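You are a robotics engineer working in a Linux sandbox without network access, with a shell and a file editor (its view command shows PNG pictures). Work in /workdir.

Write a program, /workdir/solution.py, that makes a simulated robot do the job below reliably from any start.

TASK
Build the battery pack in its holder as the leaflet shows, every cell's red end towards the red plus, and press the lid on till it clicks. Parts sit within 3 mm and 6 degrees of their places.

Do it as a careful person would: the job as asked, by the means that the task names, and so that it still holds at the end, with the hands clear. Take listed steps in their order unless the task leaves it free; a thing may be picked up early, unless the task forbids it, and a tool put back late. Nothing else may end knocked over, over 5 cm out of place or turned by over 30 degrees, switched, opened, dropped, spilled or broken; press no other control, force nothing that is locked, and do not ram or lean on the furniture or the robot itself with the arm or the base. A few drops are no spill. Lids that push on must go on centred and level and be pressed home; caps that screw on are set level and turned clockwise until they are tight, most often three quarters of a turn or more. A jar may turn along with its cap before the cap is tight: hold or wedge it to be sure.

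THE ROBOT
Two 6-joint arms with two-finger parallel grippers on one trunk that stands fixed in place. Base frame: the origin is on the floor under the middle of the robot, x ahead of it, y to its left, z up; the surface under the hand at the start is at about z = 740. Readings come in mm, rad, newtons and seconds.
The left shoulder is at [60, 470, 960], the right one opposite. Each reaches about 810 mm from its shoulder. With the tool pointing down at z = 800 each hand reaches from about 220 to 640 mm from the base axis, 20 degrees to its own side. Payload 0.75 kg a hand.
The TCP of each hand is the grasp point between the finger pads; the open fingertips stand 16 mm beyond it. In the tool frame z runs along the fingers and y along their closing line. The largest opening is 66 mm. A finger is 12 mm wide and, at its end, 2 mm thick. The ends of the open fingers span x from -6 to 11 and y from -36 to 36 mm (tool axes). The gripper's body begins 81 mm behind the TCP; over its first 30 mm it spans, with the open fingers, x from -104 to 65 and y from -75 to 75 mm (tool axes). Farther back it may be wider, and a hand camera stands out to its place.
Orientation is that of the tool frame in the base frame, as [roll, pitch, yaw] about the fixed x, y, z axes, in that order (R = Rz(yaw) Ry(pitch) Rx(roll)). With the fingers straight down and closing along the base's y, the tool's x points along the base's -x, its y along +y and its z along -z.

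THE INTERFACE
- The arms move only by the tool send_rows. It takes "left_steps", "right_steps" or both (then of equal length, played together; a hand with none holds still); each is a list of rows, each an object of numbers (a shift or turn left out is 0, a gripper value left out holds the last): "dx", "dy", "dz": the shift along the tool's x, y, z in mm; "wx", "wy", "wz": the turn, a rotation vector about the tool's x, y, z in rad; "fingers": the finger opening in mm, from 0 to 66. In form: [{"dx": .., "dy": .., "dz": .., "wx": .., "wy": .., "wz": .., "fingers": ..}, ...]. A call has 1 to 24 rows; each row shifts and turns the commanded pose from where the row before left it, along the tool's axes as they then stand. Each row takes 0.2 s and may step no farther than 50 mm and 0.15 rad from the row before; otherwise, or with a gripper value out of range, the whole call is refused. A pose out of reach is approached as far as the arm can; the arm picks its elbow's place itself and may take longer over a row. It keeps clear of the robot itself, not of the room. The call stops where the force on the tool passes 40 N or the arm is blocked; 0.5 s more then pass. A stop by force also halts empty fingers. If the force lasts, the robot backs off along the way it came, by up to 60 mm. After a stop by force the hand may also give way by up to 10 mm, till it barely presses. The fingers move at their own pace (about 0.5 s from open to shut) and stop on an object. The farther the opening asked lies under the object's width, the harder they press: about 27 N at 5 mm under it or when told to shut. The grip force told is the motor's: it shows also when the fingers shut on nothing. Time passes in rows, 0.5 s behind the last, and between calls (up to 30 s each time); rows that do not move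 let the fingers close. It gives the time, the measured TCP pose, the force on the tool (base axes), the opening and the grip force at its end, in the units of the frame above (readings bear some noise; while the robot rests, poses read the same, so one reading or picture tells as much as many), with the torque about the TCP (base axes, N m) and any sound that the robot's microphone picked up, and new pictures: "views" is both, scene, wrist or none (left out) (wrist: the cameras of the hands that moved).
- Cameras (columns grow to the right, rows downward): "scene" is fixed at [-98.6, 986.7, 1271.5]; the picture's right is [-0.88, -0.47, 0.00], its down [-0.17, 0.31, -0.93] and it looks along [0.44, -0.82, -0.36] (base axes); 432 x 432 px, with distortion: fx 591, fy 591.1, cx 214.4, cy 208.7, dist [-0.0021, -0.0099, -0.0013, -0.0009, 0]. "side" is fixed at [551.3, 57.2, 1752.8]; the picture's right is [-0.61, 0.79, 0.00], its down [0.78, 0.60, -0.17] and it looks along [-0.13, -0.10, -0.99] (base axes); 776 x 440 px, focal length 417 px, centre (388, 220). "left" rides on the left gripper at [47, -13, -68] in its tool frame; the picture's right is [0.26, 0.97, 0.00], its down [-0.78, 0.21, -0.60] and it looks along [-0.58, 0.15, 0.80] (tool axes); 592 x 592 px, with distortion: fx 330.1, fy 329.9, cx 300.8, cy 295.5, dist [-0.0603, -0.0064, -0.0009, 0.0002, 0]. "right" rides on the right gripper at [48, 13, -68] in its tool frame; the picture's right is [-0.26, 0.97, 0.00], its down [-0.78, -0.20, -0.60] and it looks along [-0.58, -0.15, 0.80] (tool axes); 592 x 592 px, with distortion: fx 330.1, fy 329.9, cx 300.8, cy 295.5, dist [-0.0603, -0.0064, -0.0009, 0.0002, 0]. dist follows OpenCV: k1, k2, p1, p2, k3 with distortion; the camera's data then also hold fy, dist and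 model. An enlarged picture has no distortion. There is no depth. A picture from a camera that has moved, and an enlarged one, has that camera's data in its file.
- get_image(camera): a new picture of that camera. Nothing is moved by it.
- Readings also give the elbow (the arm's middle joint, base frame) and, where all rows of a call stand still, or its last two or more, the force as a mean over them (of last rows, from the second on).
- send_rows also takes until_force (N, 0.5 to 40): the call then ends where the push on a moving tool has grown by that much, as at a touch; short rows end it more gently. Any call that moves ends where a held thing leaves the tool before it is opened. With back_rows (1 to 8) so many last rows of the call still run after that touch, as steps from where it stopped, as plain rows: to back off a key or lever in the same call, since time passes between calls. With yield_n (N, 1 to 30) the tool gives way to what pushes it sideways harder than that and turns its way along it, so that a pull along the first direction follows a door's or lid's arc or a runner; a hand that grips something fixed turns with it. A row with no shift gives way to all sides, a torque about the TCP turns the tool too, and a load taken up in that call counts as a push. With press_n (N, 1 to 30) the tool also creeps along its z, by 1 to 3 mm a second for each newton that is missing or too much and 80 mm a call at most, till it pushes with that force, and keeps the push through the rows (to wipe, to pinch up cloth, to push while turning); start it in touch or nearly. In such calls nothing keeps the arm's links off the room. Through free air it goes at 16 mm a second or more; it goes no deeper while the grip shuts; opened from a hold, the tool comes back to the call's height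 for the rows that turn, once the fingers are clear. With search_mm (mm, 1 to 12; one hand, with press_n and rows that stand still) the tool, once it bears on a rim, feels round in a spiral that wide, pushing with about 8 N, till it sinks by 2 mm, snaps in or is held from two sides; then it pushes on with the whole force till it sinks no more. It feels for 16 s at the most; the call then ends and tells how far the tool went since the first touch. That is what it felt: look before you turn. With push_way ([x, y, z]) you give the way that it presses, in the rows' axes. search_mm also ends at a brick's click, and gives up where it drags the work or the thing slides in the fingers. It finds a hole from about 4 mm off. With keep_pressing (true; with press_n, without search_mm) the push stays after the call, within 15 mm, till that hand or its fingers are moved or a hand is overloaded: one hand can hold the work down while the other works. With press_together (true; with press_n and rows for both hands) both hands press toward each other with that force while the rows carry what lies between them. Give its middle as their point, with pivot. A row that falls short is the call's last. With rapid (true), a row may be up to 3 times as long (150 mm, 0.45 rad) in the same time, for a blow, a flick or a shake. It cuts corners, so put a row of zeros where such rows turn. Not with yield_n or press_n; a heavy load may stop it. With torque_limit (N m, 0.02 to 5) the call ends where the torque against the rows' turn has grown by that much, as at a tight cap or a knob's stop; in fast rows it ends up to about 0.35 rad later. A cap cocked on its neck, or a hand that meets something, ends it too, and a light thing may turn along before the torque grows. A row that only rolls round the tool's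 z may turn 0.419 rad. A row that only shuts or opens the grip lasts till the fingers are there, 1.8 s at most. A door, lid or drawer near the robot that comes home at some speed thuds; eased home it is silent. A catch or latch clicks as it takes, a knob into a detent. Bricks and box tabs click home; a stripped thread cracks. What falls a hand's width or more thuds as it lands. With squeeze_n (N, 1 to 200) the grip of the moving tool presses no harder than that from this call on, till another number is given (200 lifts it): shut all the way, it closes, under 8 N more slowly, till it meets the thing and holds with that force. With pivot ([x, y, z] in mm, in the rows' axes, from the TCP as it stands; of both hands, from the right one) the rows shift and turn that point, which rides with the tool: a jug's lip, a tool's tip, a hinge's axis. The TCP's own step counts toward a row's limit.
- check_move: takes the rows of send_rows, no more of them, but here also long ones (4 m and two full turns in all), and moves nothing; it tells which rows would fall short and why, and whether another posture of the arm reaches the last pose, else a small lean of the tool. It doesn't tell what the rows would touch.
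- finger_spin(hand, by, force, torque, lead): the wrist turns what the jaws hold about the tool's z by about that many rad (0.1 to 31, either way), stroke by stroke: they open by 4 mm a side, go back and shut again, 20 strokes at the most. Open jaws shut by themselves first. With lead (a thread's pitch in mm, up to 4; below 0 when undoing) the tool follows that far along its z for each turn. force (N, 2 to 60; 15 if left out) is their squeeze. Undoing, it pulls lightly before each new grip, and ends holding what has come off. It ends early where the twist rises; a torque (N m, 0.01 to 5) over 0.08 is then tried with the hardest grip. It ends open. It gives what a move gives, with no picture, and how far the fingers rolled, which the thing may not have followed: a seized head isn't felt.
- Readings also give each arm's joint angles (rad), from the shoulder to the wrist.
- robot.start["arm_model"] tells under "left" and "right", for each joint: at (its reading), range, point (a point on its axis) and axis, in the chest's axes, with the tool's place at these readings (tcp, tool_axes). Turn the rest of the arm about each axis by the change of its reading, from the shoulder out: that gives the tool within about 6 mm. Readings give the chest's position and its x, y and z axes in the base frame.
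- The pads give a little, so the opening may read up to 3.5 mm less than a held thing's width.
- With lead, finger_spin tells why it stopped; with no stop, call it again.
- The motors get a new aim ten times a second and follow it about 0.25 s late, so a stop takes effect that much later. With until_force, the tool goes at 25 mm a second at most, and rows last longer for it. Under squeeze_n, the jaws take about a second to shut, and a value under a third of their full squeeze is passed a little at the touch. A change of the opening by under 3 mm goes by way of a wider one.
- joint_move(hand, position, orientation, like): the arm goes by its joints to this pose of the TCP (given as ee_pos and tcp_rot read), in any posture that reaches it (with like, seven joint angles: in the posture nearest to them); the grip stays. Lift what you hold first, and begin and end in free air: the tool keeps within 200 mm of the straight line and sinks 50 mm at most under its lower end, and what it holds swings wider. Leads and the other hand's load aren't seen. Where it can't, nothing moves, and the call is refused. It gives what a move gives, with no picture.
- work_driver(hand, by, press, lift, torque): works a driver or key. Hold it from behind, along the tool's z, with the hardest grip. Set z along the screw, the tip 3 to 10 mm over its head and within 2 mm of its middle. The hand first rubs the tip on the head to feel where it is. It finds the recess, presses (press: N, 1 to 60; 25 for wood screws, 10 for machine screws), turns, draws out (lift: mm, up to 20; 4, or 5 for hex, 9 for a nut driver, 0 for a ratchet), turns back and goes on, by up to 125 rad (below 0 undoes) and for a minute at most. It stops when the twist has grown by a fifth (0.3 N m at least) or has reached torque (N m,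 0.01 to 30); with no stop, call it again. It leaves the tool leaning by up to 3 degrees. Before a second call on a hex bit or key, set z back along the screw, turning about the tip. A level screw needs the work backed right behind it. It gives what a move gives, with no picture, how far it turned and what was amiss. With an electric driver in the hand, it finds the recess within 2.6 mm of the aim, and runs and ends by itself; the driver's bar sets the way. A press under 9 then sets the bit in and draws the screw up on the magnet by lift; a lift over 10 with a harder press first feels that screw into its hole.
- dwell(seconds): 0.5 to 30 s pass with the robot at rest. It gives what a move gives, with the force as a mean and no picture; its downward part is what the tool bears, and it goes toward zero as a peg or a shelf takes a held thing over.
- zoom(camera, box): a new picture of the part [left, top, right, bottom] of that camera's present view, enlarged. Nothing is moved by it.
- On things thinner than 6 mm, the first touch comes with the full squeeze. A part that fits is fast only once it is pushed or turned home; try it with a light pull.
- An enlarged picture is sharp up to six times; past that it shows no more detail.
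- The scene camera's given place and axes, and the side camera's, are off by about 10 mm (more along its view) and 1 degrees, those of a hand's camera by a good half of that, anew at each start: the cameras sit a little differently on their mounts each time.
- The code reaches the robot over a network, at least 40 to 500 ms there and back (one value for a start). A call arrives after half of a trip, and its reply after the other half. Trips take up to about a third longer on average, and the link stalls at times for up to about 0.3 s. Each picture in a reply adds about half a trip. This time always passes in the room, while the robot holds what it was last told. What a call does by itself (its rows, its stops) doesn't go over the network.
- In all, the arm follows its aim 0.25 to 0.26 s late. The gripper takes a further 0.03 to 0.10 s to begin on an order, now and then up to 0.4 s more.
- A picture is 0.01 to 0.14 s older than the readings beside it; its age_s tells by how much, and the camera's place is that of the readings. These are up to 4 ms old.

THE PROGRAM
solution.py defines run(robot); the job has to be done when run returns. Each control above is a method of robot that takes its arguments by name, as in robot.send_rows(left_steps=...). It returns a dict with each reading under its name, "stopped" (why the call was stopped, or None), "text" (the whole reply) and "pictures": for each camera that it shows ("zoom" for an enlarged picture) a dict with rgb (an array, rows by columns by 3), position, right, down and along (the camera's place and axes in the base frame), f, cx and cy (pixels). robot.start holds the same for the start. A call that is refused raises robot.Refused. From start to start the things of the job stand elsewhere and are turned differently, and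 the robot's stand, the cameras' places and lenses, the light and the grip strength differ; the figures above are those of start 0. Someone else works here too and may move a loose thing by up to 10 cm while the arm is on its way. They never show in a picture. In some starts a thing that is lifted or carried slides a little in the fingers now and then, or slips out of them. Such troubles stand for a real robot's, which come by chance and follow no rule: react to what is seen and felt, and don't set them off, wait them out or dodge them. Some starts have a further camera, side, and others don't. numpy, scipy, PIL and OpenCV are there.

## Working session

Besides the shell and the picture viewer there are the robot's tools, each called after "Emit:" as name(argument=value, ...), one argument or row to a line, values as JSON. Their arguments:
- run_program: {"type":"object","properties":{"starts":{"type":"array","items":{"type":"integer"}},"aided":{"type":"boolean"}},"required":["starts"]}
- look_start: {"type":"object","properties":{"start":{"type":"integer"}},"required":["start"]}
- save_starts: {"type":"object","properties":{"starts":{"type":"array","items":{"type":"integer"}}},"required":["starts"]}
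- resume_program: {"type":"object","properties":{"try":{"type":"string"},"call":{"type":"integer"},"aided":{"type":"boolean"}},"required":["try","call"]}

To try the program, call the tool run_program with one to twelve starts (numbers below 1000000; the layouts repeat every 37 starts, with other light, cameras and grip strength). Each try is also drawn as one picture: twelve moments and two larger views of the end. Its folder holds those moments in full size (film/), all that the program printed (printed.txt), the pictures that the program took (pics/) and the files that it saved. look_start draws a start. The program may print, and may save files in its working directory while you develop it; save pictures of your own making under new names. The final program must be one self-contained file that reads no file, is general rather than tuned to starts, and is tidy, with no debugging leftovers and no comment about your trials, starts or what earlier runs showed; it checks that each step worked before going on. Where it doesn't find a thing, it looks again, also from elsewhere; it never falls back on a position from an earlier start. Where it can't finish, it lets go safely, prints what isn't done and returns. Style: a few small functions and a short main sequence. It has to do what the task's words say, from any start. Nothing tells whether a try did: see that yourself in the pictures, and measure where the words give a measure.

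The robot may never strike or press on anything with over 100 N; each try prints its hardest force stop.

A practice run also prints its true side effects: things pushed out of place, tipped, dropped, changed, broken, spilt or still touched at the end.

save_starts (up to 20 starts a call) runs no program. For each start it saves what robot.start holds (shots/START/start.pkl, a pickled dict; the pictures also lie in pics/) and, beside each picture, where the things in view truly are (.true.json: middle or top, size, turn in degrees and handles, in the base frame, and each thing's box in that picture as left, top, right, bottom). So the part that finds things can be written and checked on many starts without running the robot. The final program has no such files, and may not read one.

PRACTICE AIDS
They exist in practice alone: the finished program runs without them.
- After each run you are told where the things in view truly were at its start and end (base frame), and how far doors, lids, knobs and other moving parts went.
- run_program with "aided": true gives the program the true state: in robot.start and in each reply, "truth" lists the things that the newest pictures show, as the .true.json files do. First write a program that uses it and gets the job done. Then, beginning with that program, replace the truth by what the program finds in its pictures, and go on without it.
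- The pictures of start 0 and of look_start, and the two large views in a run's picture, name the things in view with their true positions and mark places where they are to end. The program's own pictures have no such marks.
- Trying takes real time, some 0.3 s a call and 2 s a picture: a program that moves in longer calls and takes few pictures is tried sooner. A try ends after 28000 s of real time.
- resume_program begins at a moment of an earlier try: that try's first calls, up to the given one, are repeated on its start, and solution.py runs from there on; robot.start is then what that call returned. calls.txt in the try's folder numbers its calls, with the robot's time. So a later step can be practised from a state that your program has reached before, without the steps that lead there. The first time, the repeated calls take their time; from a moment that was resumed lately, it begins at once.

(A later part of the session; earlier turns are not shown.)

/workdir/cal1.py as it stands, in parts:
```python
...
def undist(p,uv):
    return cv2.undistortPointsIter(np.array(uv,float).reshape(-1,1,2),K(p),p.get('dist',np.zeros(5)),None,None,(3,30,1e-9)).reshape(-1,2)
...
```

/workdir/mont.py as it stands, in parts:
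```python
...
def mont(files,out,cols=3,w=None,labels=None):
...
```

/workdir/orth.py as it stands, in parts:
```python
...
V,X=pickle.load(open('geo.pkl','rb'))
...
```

```bash
cd /workdir; cat cal1.py; cat cal4.py; cat geo.py; cat orth.py; cat mont.py; cat top.py; cat e1.py; cat mk.sh
```

```text
from kin import *
import sys
from scipy.optimize import least_squares
np.set_printoptions(precision=2,suppress=True,linewidth=170)
def K(p): return np.array([[p['f'],0,p['cx']],[0,p.get('fy',p['f']),p['cy']],[0,0,1]])
def undist(p,uv):
    return cv2.undistortPointsIter(np.array(uv,float).reshape(-1,1,2),K(p),p.get('dist',np.zeros(5)),None,None,(3,30,1e-9)).reshape(-1,2)
def campose(p): return p['position'],Rot.from_matrix(np.array([p['right'],p['down'],p['along']]).T).as_matrix()
def pluses(p):
    im=p['rgb'].astype('f4');red=(im[...,0]-0.5*(im[...,1]+im[...,2]))
    m=((red>0.28*im[...,0])&(red>20)&(im[...,1]-im[...,2]<0.25*red+5)).astype('u1')
    n,lab,st,c=cv2.connectedComponentsWithStats(m);out=[]
    for i in range(1,n):
        x,y,w,h,a=st[i]
        if a<15 or a>900 or min(x,y)<4 or max(x+w,y+h)>588: continue
        sl=np.s_[y-3:y+h+3,x-3:x+w+3];r=red[sl];mk=cv2.dilate((lab[sl]==i).astype('u1'),np.ones((5,5)))>0
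        bg=np.median(r[~mk])
        if bg>15 or im[sl][~mk].mean()>150: continue
        wgt=np.clip(r-bg,0,None)*mk;Y,X=np.mgrid[sl]
        out.append([(X*wgt).sum()/wgt.sum(),(Y*wgt).sum()/wgt.sum()])
    return np.array(out)
if __name__=='__main__':
  data=[]
  for s,S,yaw in((10,[304,13,740],-98),(19,[301,2,740],-95),(21,[322,24,740],-91)):
    st,L=pickle.load(open(f'runs/008_start{s}/log.pkl','rb'))
    G=np.array([[u,v,2] for v in(-34,-13,8) for u in(-44,24,92)],float)
    W=G@rz(np.radians(yaw)).T+S
    for l in L:
        h=l['h']
        if h not in l['r']['pictures']: continue
        p=l['r']['pictures'][h];uv=pluses(p)
        if len(uv)<9: print('few',len(uv));continue
        x=undist(p,uv);c,R=campose(p);d=np.c_[x,np.ones(len(x))]@R.T;P=c+d*((742-c[2])/d[:,2])[:,None]
        Q=(P-S)@rz(np.radians(yaw));k=(abs(Q[:,0])<140)&(abs(Q[:,1])<75)
        if k.sum()!=9: print('n',k.sum());continue
        x=x[k];Q=Q[k];o=np.argsort(Q[:,0]).reshape(3,3);o=np.array([r[np.argsort(Q[r,1])] for r in o]).T.ravel()
        data.append(dict(s=s,h=h,x=x[o],uv=uv[k][o],Q=Q[o],l={**l,'r':{k:v for k,v in l['r'].items() if k!='pictures'}},p={k:v for k,v in p.items() if k!='rgb'},S=S,yaw=yaw))
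  pickle.dump(data,open('cal1.pkl','wb'));print(len(data))
  print(np.mean([d['Q'] for d in data],0))
  for pitch in (19,19.5,20,20.5,21,21.5,22):
    G=np.array([[u,v,0] for v in(-pitch,0,pitch) for u in(-68,0,68)],float);E=[]
    for d in data:
        ok,r,t=cv2.solvePnP(G,d['x'],np.eye(3),None);E.append((cv2.projectPoints(G,r,t,np.eye(3),None)[0][:,0]-d['x'])*330)
    print(pitch,np.sqrt(np.mean(np.square(E))),np.median(np.abs(E)))
from cal3 import *
for key,L in D.items():
    h=key[1];tc=np.mean([d['tc'] for d in L],0);Rc=Rot.from_matrix([d['Rc'] for d in L]).mean().as_matrix()
    if key==(19,'left'):
        for d in L: print((d['tc']-tc),rv(Rc.T@d['Rc'])*1000,d['q'],d['p']['age_s'],d['e']*1000)
    for mode in ('ee','q','cam'):
      for d in L: d['q2']=ik(h,*rpose(d['l']['r'],h)) if mode=='ee' else rq(d['l']['r'],h) if mode=='q' else d['q']
      def res(x,use,full=False):
        out=[];S=np.array(L[0]['S'])+x[:3];RS=vr(x[3:6]/1000)@rz(np.radians(L[0]['yaw']))
        for d in L:
            q=d['q2']+x[12:18]/1000+use[0]*x[18:24]*d['tau']/1000+use[1]*x[24:30]*d['dir']/1000
            p,R=fk(h,q);c=p+R@(tc+x[6:9]);C=R@vr(x[9:12]/1000)@Rc
            cc=S+RS@(d['c']+[27,-18,2]);CC=RS@d['R']
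            w=rv(C@CC.T);out.append(np.r_[c+np.cross(w,S-cc)-cc,w*200])
        out=np.array(out)
        return out if full else np.r_[out.ravel(),x[:3]/3,x[3:5]/.3,x[5]/10,x[6:9]/20,x[9:30]/200]
      for use in([0,0],[1,1]):
        f=least_squares(res,np.zeros(30),args=(use,));x=f.x
        print(key,mode,use,res(x,use,1).std(0),x[:3],x[18:30] if use[0] else '')
from cal1 import *
from top import proj
from mont import mont
st,L=pickle.load(open('runs/011_start21/log.pkl','rb'))
V=[]
for i,l in enumerate(L):
    h=l['h'];p=l['r']['pictures'].get('zoom' if 'zoom' in l else h)
    if p is None: continue
    if 'zoom' not in l: last=l['r'];c0=campose(p)
    T=np.eye(4);T[:3,3],T[:3,:3]=rpose(last,h)
    if 'zoom' in l:
        c1=campose(p);dR=c1[1]@c0[1].T;T[:3,3]=c1[0]+dR@(T[:3,3]-c0[0]);T[:3,:3]=dR@T[:3,:3]
    V.append(dict(i=len(V),h=h,p=p,q=ik(h,T[:3,3],T[:3,:3]),z='zoom' in l,op=last[h+'_opening']))
M={}
for h in SG:
    p,R=rpose(st,h);c,C=campose(st['pictures'][h]);M[h]=(R.T@(c-p),R.T@C)
G=np.array([[u,v,0] for v in(-22,0,22) for u in(-68.4,0,68.4)],float)
def cam(v,x):
    h=v['h'];y=x[3:15] if h=='left' else x[15:27];p,R=fk(h,v['q']+y[:6]/1000)
    return p+R@(M[h][0]+y[6:9]),R@vr(y[9:12]/1000)@M[h][1]
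def pic(v,x):
    c,C=cam(v,x);return {**v['p'],'position':c,'right':C[:,0],'down':C[:,1],'along':C[:,2]}
if __name__=='__main__':
  for v in V:
    if v['z']: continue
    uv=pluses(v['p'])
    if len(uv)<9: continue
    x=undist(v['p'],uv);c,R=campose(v['p']);d=np.c_[x,np.ones(len(x))]@R.T;P=c+d*((742-c[2])/d[:,2])[:,None]
    Q=(P-[322,24,740])@rz(np.radians(-91));k=(abs(Q[:,0])<140)&(abs(Q[:,1])<75)
    if k.sum()!=9: continue
    Q=Q[k];o=np.argsort(Q[:,0]).reshape(3,3);o=np.array([r[np.argsort(Q[r,1])] for r in o]).T.ravel();v['uv']=uv[k][o]
  U=[v for v in V if 'uv' in v];print([v['i'] for v in U])
  def res(x):
    W=(G+[x[0],x[1],0])@rz(np.radians(-91+x[2])).T+[322,24,742]
    return np.r_[np.concatenate([(np.array(proj(pic(v,x),W)).T-v['uv']).ravel() for v in U]),(x[0]-24)/2,(x[1]+13)/2,x[2]/.3,x[3:9]/40,x[15:21]/40,x[9:12]/5,x[21:24]/5,x[12:15]/10,x[24:]/10]
  f=least_squares(res,np.zeros(27));print(f.x,f.fun[:-27].std())
  for v in V:
    v['pic']=pic(v,f.x)
    if 'uv' in v:
        ok,r,t=cv2.solvePnP(G,undist(v['p'],v['uv']),np.eye(3),None);R=vr(r.ravel()).T;c=-R@t.ravel();pn=(c,R,cam(v,f.x));v['pnp']=(c,R)
    elif v['z'] and pn is not None:
        c,C=cam(v,f.x);v['pnp']=(pn[0]+pn[1]@pn[2][1].T@(c-pn[2][0]),pn[1]@pn[2][1].T@C)
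    else: pn=None
    p,R=fk(v['h'],v['q']+(f.x[3:9] if v['h']=='left' else f.x[15:21])/1000);v['tool']=(p,R)
  pickle.dump((V,f.x),open('geo.pkl','wb'))
  mont([v['p']['rgb'][...,::-1] for v in V],'tmp/m.png',12,170)
from cal1 import *
from top import proj
from mont import mont
V,X=pickle.load(open('geo.pkl','rb'))
def pnppic(v,off=(23.5,-11,2)):
    c,C=v['pnp'];return {**v['p'],'position':c+off,'right':C[:,0],'down':C[:,1],'along':C[:,2]}
def ortho(p,x0,x1,y0,y1,z,s=8,T=None,gain=1,grid=5):
    Y,Xg=np.meshgrid(y1-np.arange((y1-y0)*s)/s,x0+np.arange((x1-x0)*s)/s,indexing='ij')
    P=np.stack([Xg,Y,Xg*0+z],-1)
    if T is not None:P=P@T[:3,:3].T+T[:3,3]
    u,v=proj(p,P);im=cv2.remap(p['rgb'][...,::-1].copy(),u.astype('f4'),v.astype('f4'),cv2.INTER_CUBIC)
    im=np.clip(im.astype('f4')*gain,0,255).astype('u1')
    for x in range(-(-x0//grid)*grid,x1,grid):
        for y in range(-(-y0//grid)*grid,y1,grid): cv2.circle(im,(int((x-x0)*s),int((y1-y)*s)),1,(0,255,255) if x%10==0 and y%10==0 else (255,255,0),-1)
        if x%10==0: cv2.putText(im,str(x),(int((x-x0)*s)-10,im.shape[0]-3),0,.4,(0,255,255))
    for y in range(-(-y0//10)*10,y1,10): cv2.putText(im,str(y),(0,int((y1-y)*s)+4),0,.4,(0,255,255))
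    return im
if __name__=='__main__':
    for i in(1,2,3,10,11,12,14): print(i,pnppic(V[i])['position'])
    A=[ortho(pnppic(V[i]),x0,x0+85,-10,60,10,8,gain=1.7) for i,x0 in((3,-115),(2,-30),(1,35),(12,-115),(11,-30),(10,35))]
    mont(A,'tmp/m.png',3)
import sys,cv2,numpy as np
def mont(files,out,cols=3,w=None,labels=None):
    ims=[cv2.imread(f) if isinstance(f,str) else f for f in files]
    if w: ims=[cv2.resize(i,(w,int(i.shape[0]*w/i.shape[1])),interpolation=cv2.INTER_AREA if w<i.shape[1] else cv2.INTER_CUBIC) for i in ims]
    H=max(i.shape[0] for i in ims);W=max(i.shape[1] for i in ims)
    rows=(len(ims)+cols-1)//cols
    M=np.zeros((rows*H,cols*W,3),np.uint8)
    for k,i in enumerate(ims):
        i=i.copy()
        lab=labels[k] if labels else (files[k][-34:] if isinstance(files[k],str) else str(k))
        cv2.putText(i,lab,(3,14),0,0.45,(0,255,255),1)
        M[k//cols*H:k//cols*H+i.shape[0],k%cols*W:k%cols*W+i.shape[1]]=i
    cv2.imwrite(out,M)
if __name__=='__main__':
    mont(sys.argv[4:],sys.argv[1],int(sys.argv[2]),int(sys.argv[3]) or None)
import pickle,numpy as np,cv2
from mont import mont
def proj(p,P):
    d=P-p['position'];z=d@p['along'];x=(d@p['right'])/z;y=(d@p['down'])/z
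    if 'dist' in p:
        k1,k2,p1,p2,k3=p['dist'];r2=x*x+y*y;f=1+k1*r2+k2*r2*r2
        x,y=x*f+2*p1*x*y+p2*(r2+2*x*x),y*f+p1*(r2+2*y*y)+2*p2*x*y
    return p['cx']+p['f']*x,p['cy']+p.get('fy',p['f'])*y
if __name__=='__main__':
  ims=[]
  for s in range(37):
    st=pickle.load(open(f'shots/{s}/start.pkl','rb'));p=st['pictures']['side']
    X,Y=np.meshgrid(np.arange(850,200,-2.),np.arange(560,-500,-2.),indexing='ij')
    u,v=proj(p,np.stack([X,Y,X*0+748],-1))
    im=cv2.remap(p['rgb'][...,::-1].copy(),u.astype('f4'),v.astype('f4'),cv2.INTER_CUBIC)
    for sy in(470,-470):
        cv2.circle(im,(int((560-sy)/2),int((850-60)/2)),300,(0,255,255),1)
    for x in range(300,850,100): cv2.line(im,(0,(850-x)//2),(8,(850-x)//2),(255,255,255))
    ims.append(im)
  mont(ims[:20],'tmp/m.png',4,labels=[str(i) for i in range(20)])
  mont(ims[20:],'tmp/m2.png',4,labels=[str(i) for i in range(20,37)])
def run(robot):
    e=Ex(robot);rng=np.random.default_rng(0)
    S=np.array([322,24,746.]);H=np.array([450,40,745.])
    def view(h,P,dist,R,zs=(),fingers=None):
        cam=np.array([47,13*SG[h],-68.]);d=np.array([-0.2,-0.1*SG[h],0.97])
        p=np.array(P)-R@(cam+d*dist);q=ik(h,p,R)
        if q is None or p[2]<790 or q[2]<.42: print('skip',P,dist,p);return
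        e.goq(h,q,views='wrist',still=4,fingers=fingers);pic=e.r['pictures'][h]
        for Z,w in zs:
            c=e.px(pic,Z);z=(np.array(Z)-pic['position'])@pic['along'];hw=min(w/2*pic['f']/z,295);c=np.clip(c,hw,591-hw)
            e.zoom(h,[c[0]-hw,c[1]-hw,c[0]+hw,c[1]+hw])
    e.go('right',[300,-380,980],ori());h='left'
    Z=[(S+[20,-75,0],100),(S+[20,0,0],100),(S+[20,75,0],100)]
    view(h,S,220,ori(0,0),Z);view(h,S,220,ori(0,-20),Z);view(h,S,220,ori(-90,10));view(h,S,230,ry(-.1)@ori(180),Z);view(h,S,230,rx(.4)@ori(90),Z);view(h,S,220,rx(-.3)@ori(-90),Z);view(h,S,250,ry(-.5)@ori(160))
    Z=[(H+[0,-95,0],140),(H+[0,95,0],140)]
    view(h,H,250,ry(-.3)@ori(180),Z);view(h,H,220,ry(-.3)@ori(0),Z);view(h,H,240,rx(-.3)@ori(-90),Z)
    K=np.array([340,290,755.]);Z=[(K,180),(K+[-15,-20,0],80),(K+[38,0,0],120)]
    view(h,K,190,ori(0,10),Z);view(h,K,190,ori(90),Z);view(h,K,190,ori(180),Z)
    for K in ([427,322,749],[282,179,748]):
        for y in(0,90,180): view(h,K,160,ori(y),[(K,60)])
    K=[610,260,750]
    view(h,K,240,ry(-.5)@ori(170),[(K,260)]);view(h,K,200,ry(-.4)@ori(0),[(K,260)]);view(h,K,200,rx(-.2)@ry(-.3)@ori(-90),[(K,260)])
    for h in SG:
        for o in(66,40,20,3,66):
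            e.go(h,[300,-SG[h]*560,800] if h=='left' else [450,40,800],ori() if h=='left' else rx(.3)@ori(),fingers=o,views='wrist',still=4)
            if o in(66,20):e.zoom(h,[120,100,470,450])
        e.go(h,[300,-SG[h]*380,980],ori())
    view(h,S,220,ori(0,0));view(h,S,220,ori(0,-20));view(h,S,220,ori(90,10));view(h,S,230,ry(-.1)@ori(180));view(h,S,230,rx(-.4)@ori(-90));view(h,S,220,rx(.3)@ori(90));view(h,S,250,ry(-.5)@ori(200))
    K=np.array([460,-220,755.]);Z=[(K,240),(K+[-30,40,0],100)]
    view(h,K,230,ori(0,10),Z);view(h,K,200,ori(90),Z);view(h,K,200,rx(.3)@ori(-90),Z)
    e.save()
cat kin.py ex.py $1 > solution.py
```

View /workdir/start0/pics/000_scene.png

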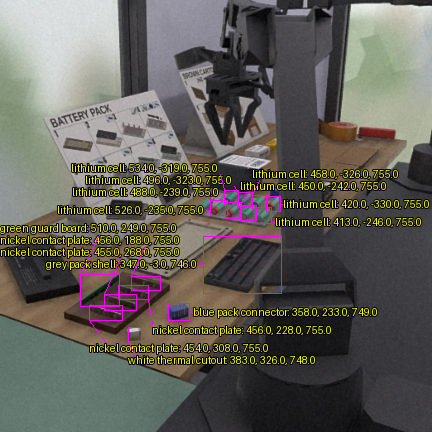

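```bash
cd /workdir; cat > t.py <<'E'
from orth import *
mont([V[i]['p']['rgb'][...,::-1] for i in (0,4,8,9,13,17,18,21,24)],'tmp/m.png',3,labels=[str(i) for i in (0,4,8,9,13,17,18,21,24)])
for i in range(27): print(i,V[i]['p']['rgb'].shape,V[i]['p']['f'], 'pnp' in V[i], V[i]['pic']['position'])
E
python3 t.py
```

```text
0 (592, 592, 3) 330.1 True [266.44  -4.82 968.03]
1 (592, 592, 3) 1088.5 True [266.44  -4.92 968.03]
2 (592, 592, 3) 1220.4 True [266.54  -5.01 968.13]
3 (592, 592, 3) 1271.8 True [266.53  -5.11 968.13]
4 (592, 592, 3) 330.1 True [194.43  -6.9  923.26]
5 (592, 592, 3) 1057.8 True [194.33  -6.9  923.26]
6 (592, 592, 3) 1194.7 True [194.23  -6.8  923.36]
7 (592, 592, 3) 1254.8 True [194.23  -6.8  923.36]
8 (592, 592, 3) 330.1 True [295.13  31.59 973.57]
9 (592, 592, 3) 330.1 True [352.24  38.57 969.19]
10 (592, 592, 3) 1052.4 True [352.24  38.67 969.19]
11 (592, 592, 3) 1020.9 True [352.24  38.67 969.29]
12 (592, 592, 3) 907.6 True [352.24  38.77 969.29]
13 (592, 592, 3) 330.1 True [300.39 131.21 931.74]
14 (592, 592, 3) 1510.7 True [300.39 131.31 931.74]
15 (592, 592, 3) 1125.8 True [300.39 131.31 931.74]
16 (592, 592, 3) 719.7 True [300.29 131.41 931.84]
17 (592, 592, 3) 330.1 True [ 255.49   21.64 1000.2 ]
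18 (592, 592, 3) 330.1 True [ 430.17   59.01 1006.47]
19 (592, 592, 3) 956.8 True [ 430.27   58.91 1006.57]
20 (592, 592, 3) 785.1 True [ 430.37   58.91 1006.57]
21 (592, 592, 3) 330.1 False [332.7   10.15 943.14]
22 (592, 592, 3) 658.2 False [332.8   10.05 943.14]
23 (592, 592, 3) 817.0 False [332.79   9.95 943.14]
24 (592, 592, 3) 330.1 False [425.48 156.73 945.21]
25 (592, 592, 3) 1200.1 False [425.39 156.83 945.21]
26 (592, 592, 3) 518.1 False [425.38 156.83 945.31]
```

View /workdir/tmp/m.png

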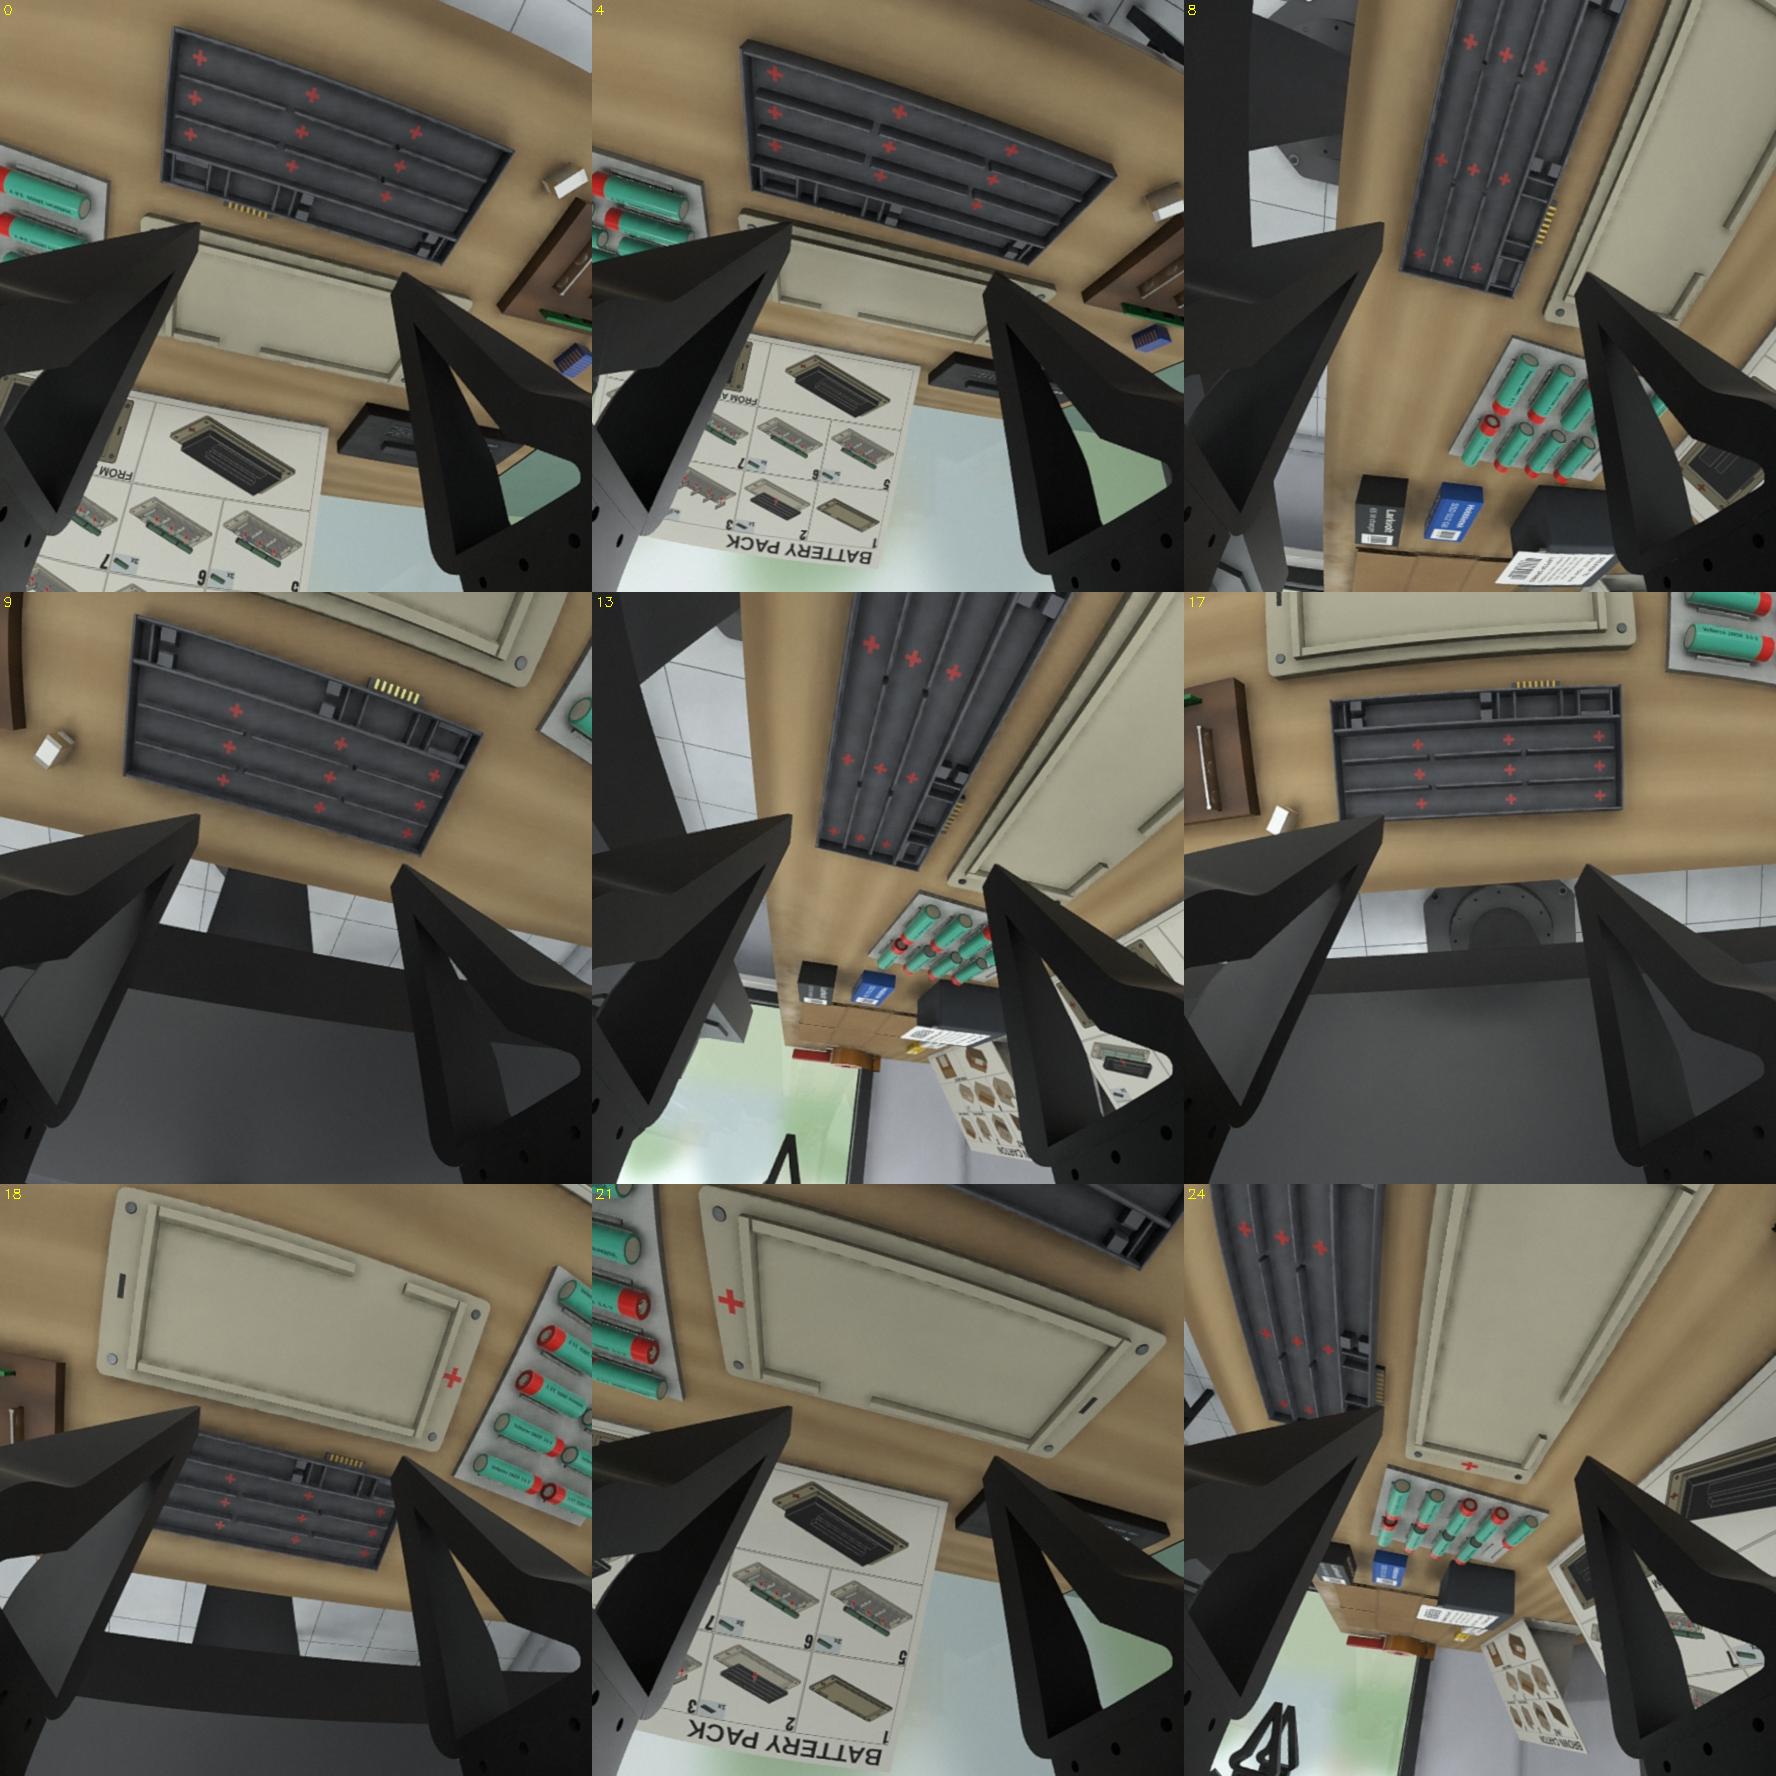

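```bash
cd /workdir; cat > t.py <<'E'
from orth import *
import sys
I=[int(a) for a in sys.argv[3:]]
g=float(sys.argv[1])
mont([np.clip(V[i]['p']['rgb'][...,::-1]*g,0,255).astype('u1') for i in I],'tmp/m.png',int(sys.argv[2]),labels=[str(i) for i in I])
E
python3 t.py 2.0 3 5 6 7 10 11 12 14 15 16
```

```text
(no output)
```

View /workdir/tmp/m.png

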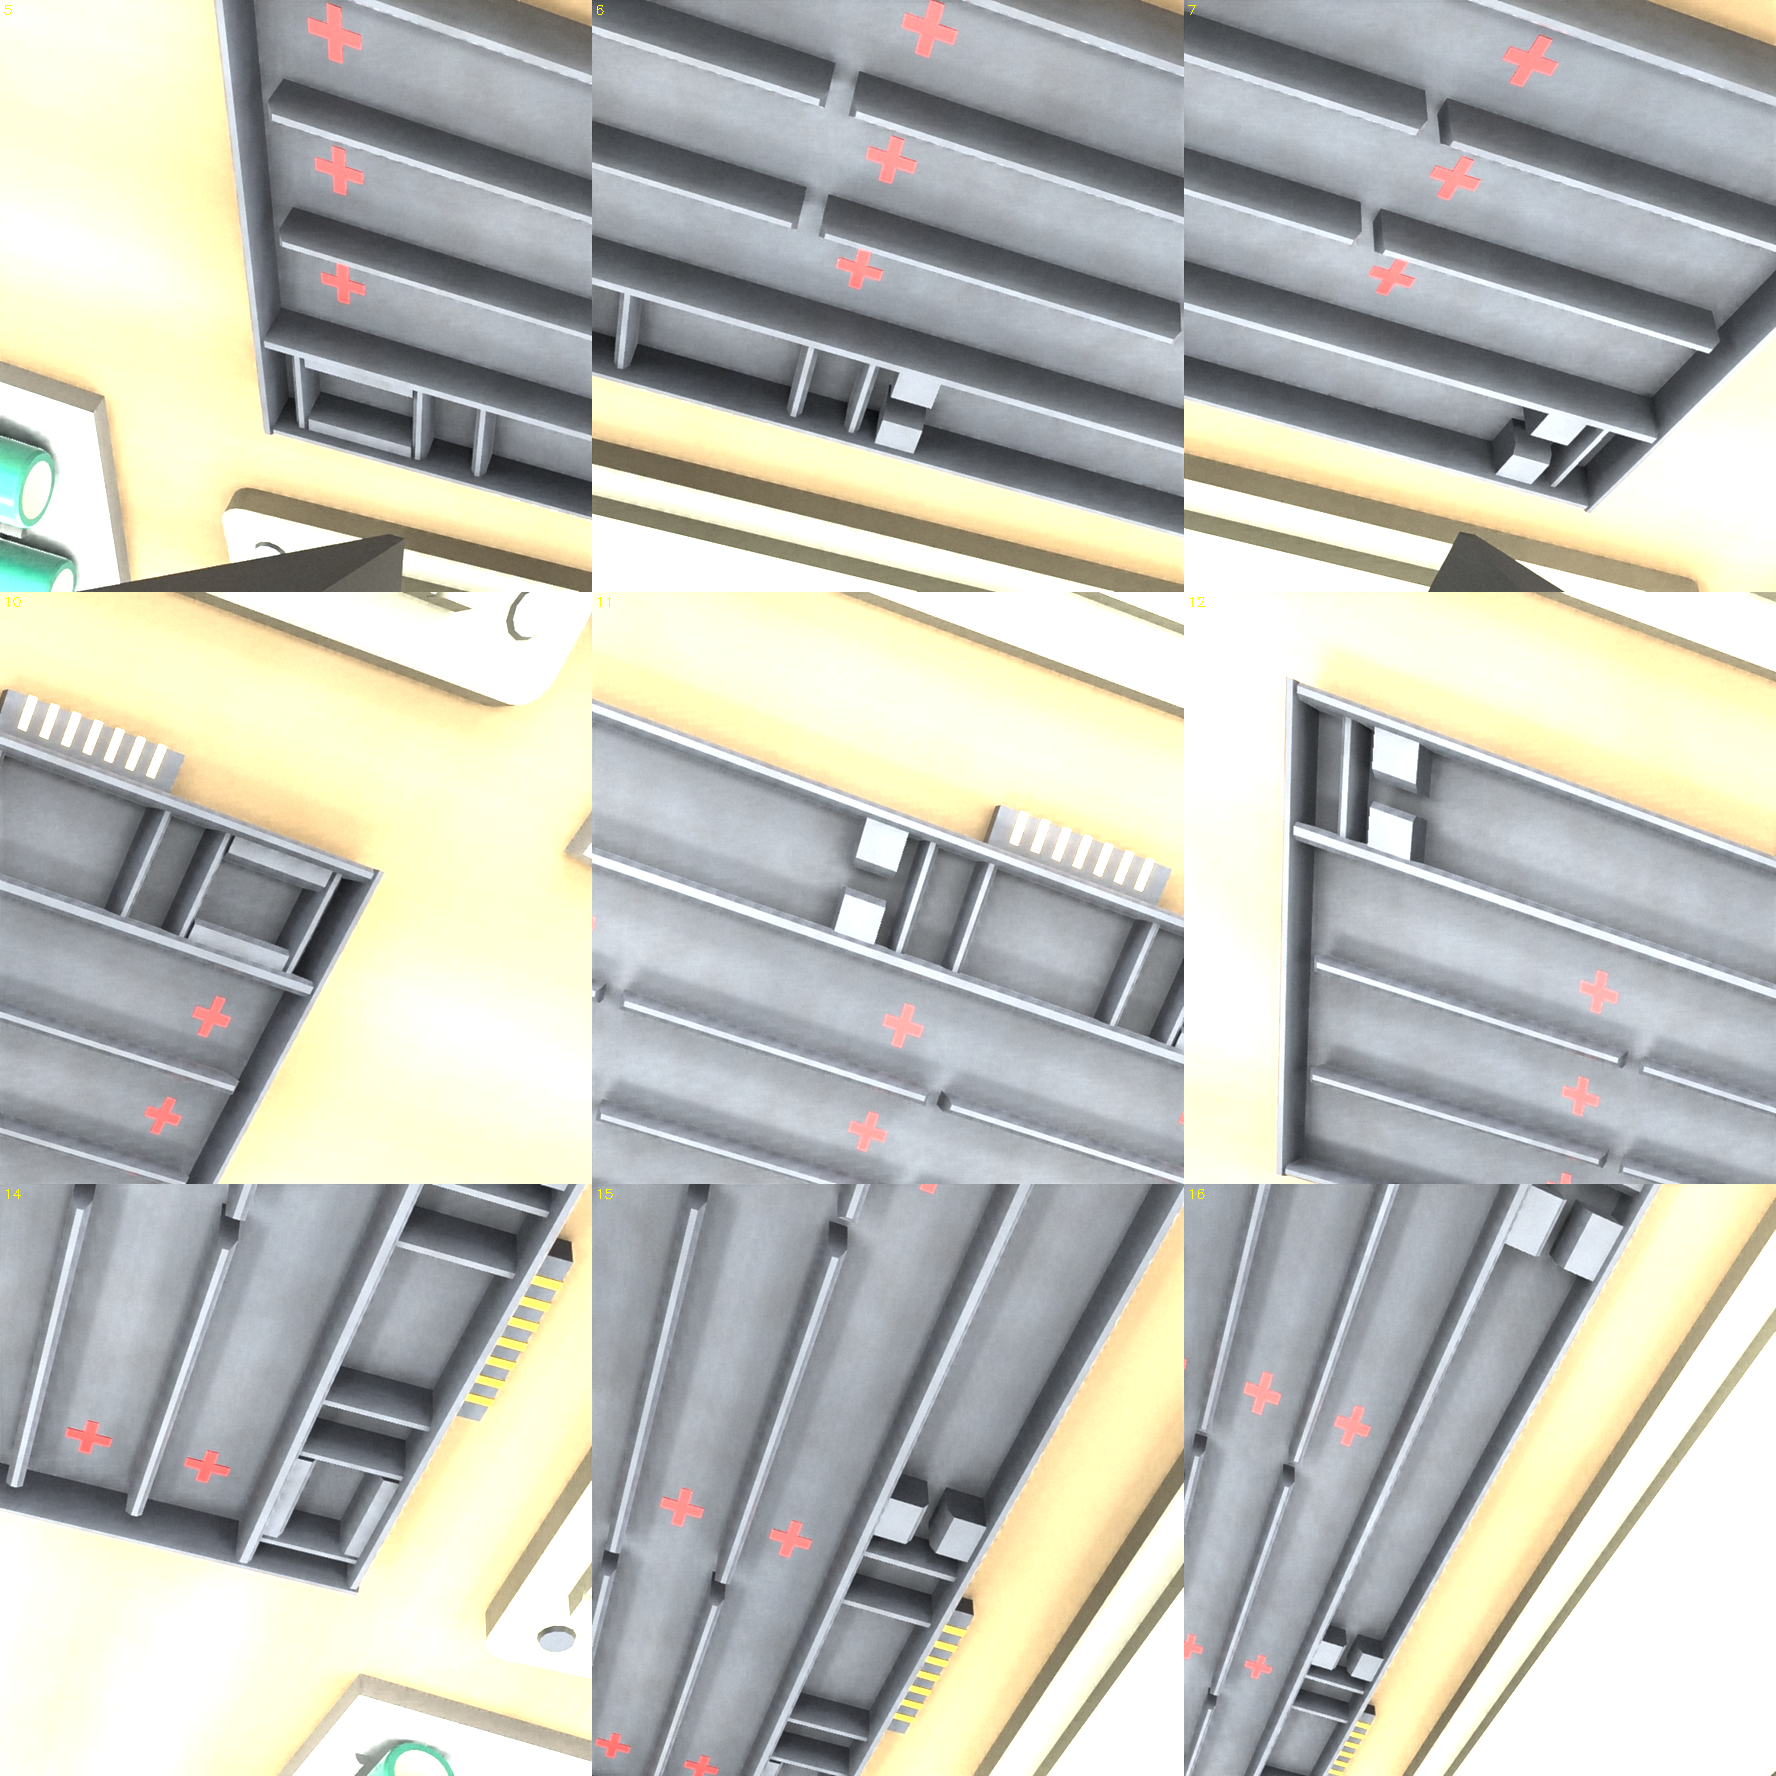

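```bash
cd /workdir; cat > tri.py <<'E'
from orth import *
def ray(p,u,v):
    x=undist(p,[[u,v]])[0];d=x[0]*p['right']+x[1]*p['down']+p['along'];return p['position'],d/np.linalg.norm(d)
def tri(obs,f=pnppic):
    A=np.zeros((3,3));b=np.zeros(3);L=[]
    for i,u,v in obs:
        c,d=ray(f(V[i]),u%592,v%592);M=np.eye(3)-np.outer(d,d);A+=M;b+=M@c;L.append((M,c))
    P=np.linalg.solve(A,b);return P,max(np.linalg.norm(M@(P-c)) for M,c in L)
def onz(i,u,v,z,f=pnppic):
    c,d=ray(f(V[i]),u%592,v%592);return c+d*(z-c[2])/d[2]
if __name__=='__main__':
  for n,o in dict(
    far_plus_corner=[(5,266,432),(10,382,872),(14,357,1591)],
    far_minus_corner=[(7,1588,511),(12,1287,679)],
    inner_end=[(5,267,344),(10,311,991),(14,244,1561)],
    rib0_end=[(5,281,244),(10,233,1089),(14,135,1513)],
    rib0_minus=[(7,1712,349),(12,1317,962)],
    rib0_gapA=[(6,795,225),(11,951,1106),(15,718,1604)],
    block_in_a=[(6,892,398),(11,880,905),(15,873,1533)],
    block_in_b=[(6,933,408),(11,843,893),(15,914,1543)],
    block_far=[(6,923,428),(11,854,862)],
    blockm=[(7,1532,436),(12,1412,823)],
    tab=[(10,184,756),(11,1171,870),(14,482,1420)],
    ).items(): print(n,*tri(o))
E
python3 tri.py; python3 t.py 1.2 3 19 20 22 23 25 26 52 54 56
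```

```text
far_plus_corner [105.93  45.01  11.28] 0.4973344188595191
far_minus_corner [-106.08   44.39   12.01] 0.05899952209562846
inner_end [103.82  22.07  12.1 ] 0.6030133779189697
rib0_end [99.43  0.16 11.04] 0.5319828553034048
rib0_minus [-100.28    0.12   10.47] 0.44727241475358853
rib0_gapA [36.49  0.3  11.01] 0.7532864352076475
block_in_a [11.16 27.26 12.05] 3.672040850693228
block_in_b [ 4.53 28.64 15.94] 2.9750984182346683
block_far [ 3.72 34.89 11.36] 0.28718012022650824
blockm [-83.34  29.38  11.83] 0.3464567598798096
tab [63.05 51.81  4.39] 0.808720889750261
```

View /workdir/tmp/m.png

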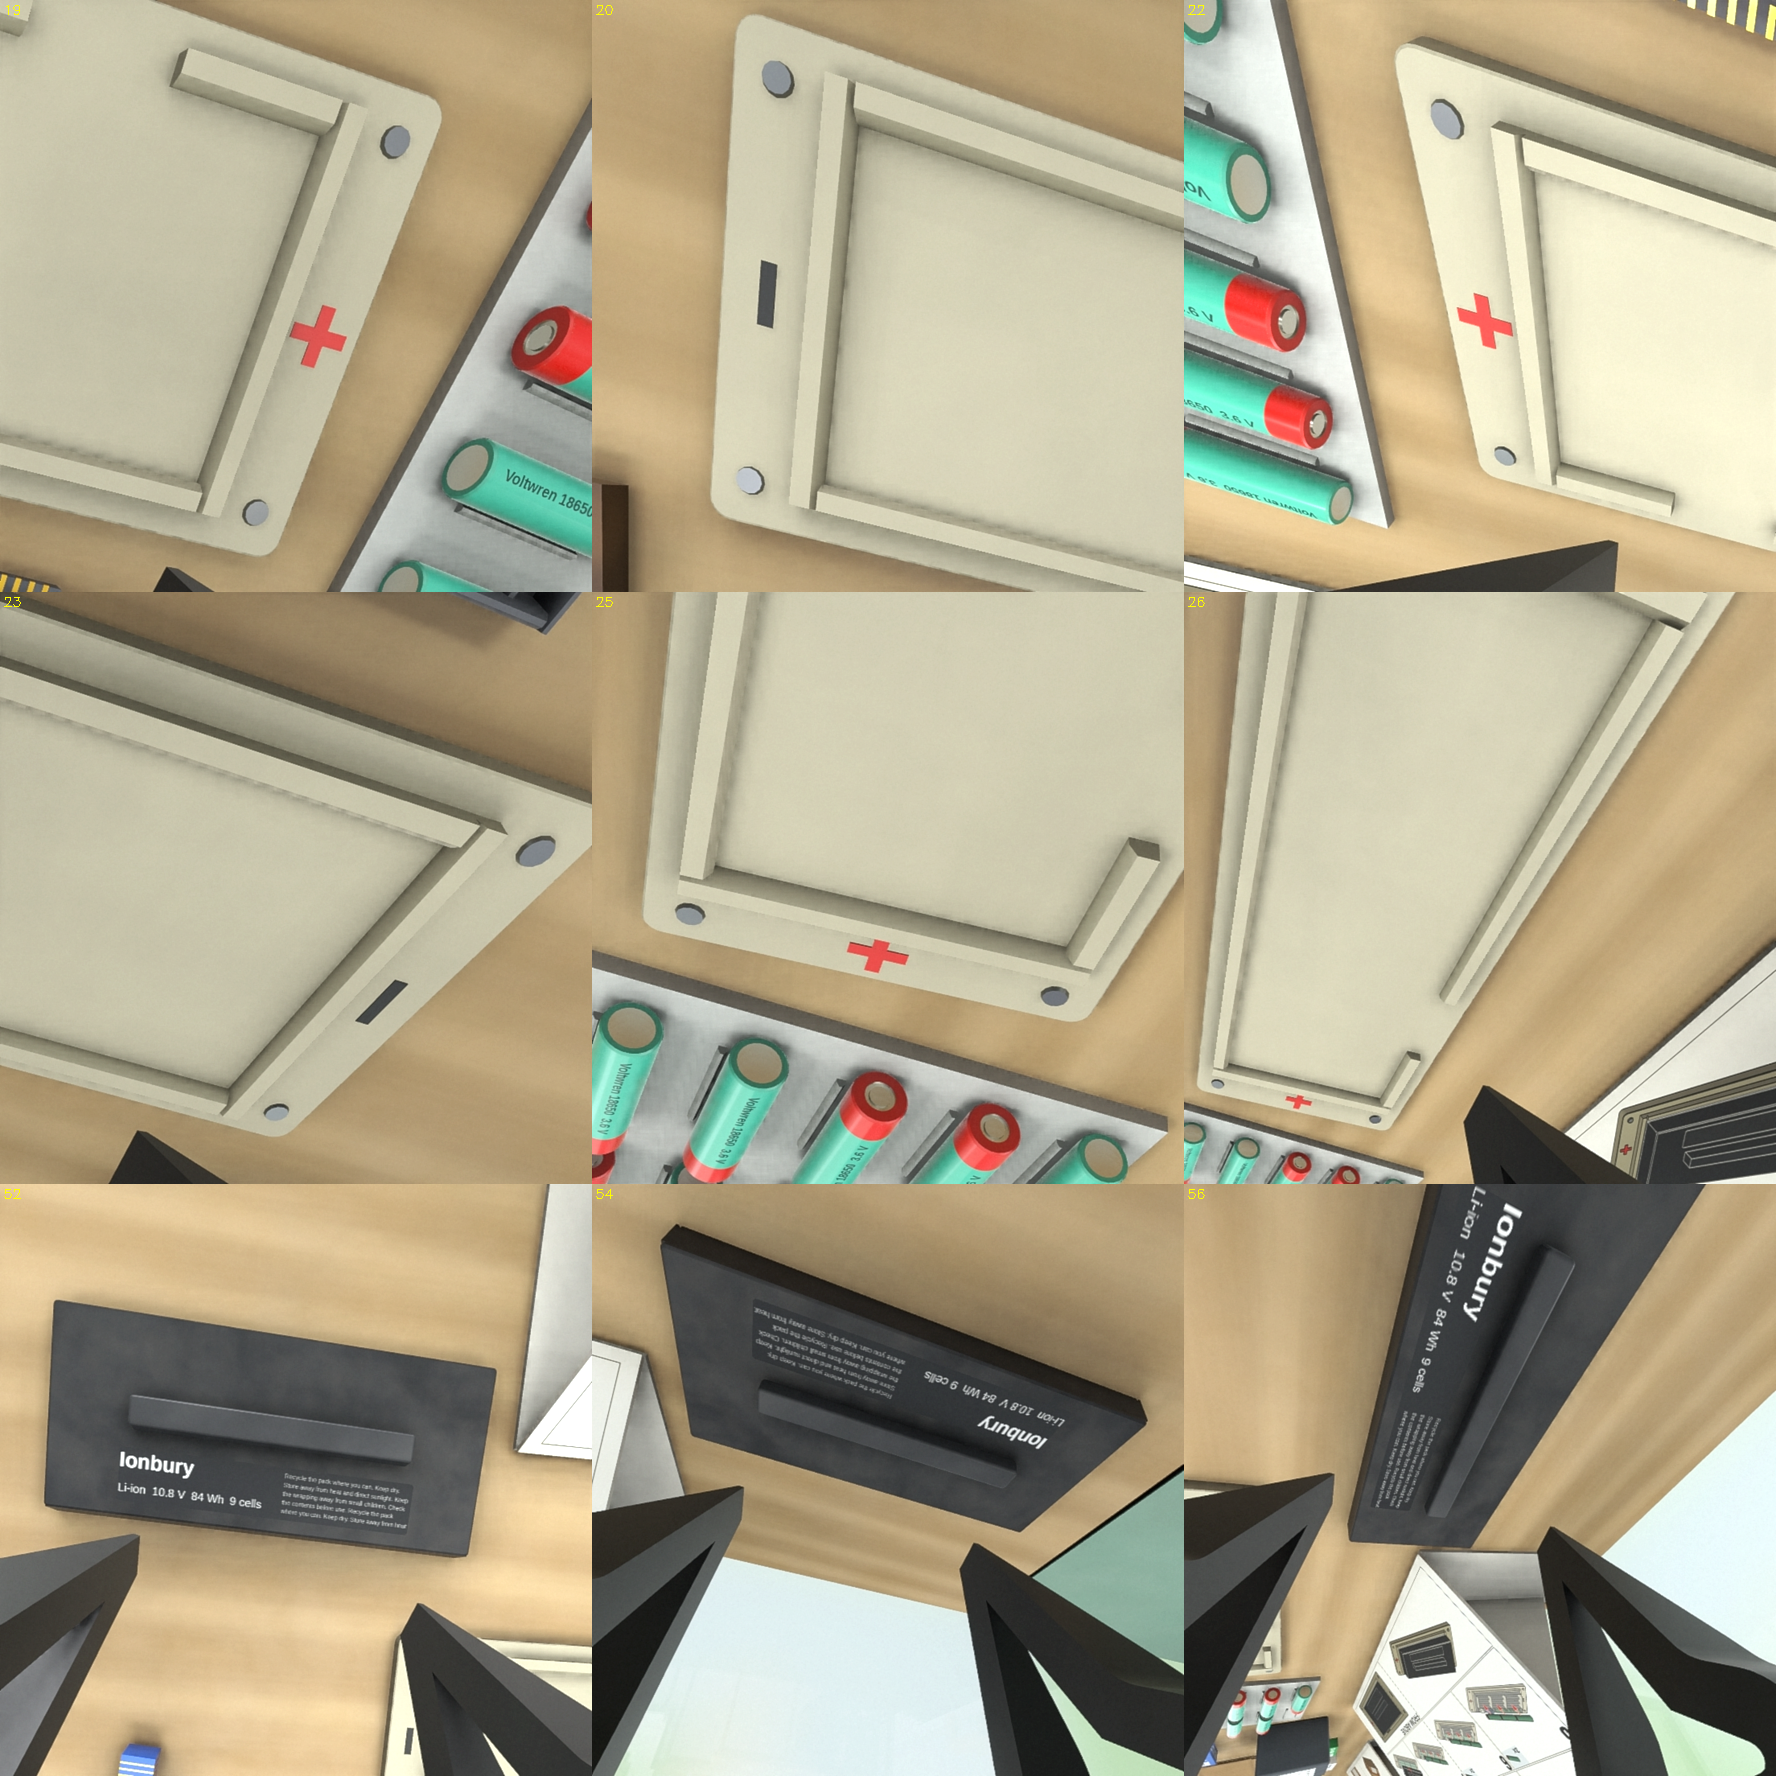

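```bash
cd /workdir; python3 t.py 1.2 3 28 29 30 32 33 34 36 37 38
```

```text
(no output)
```

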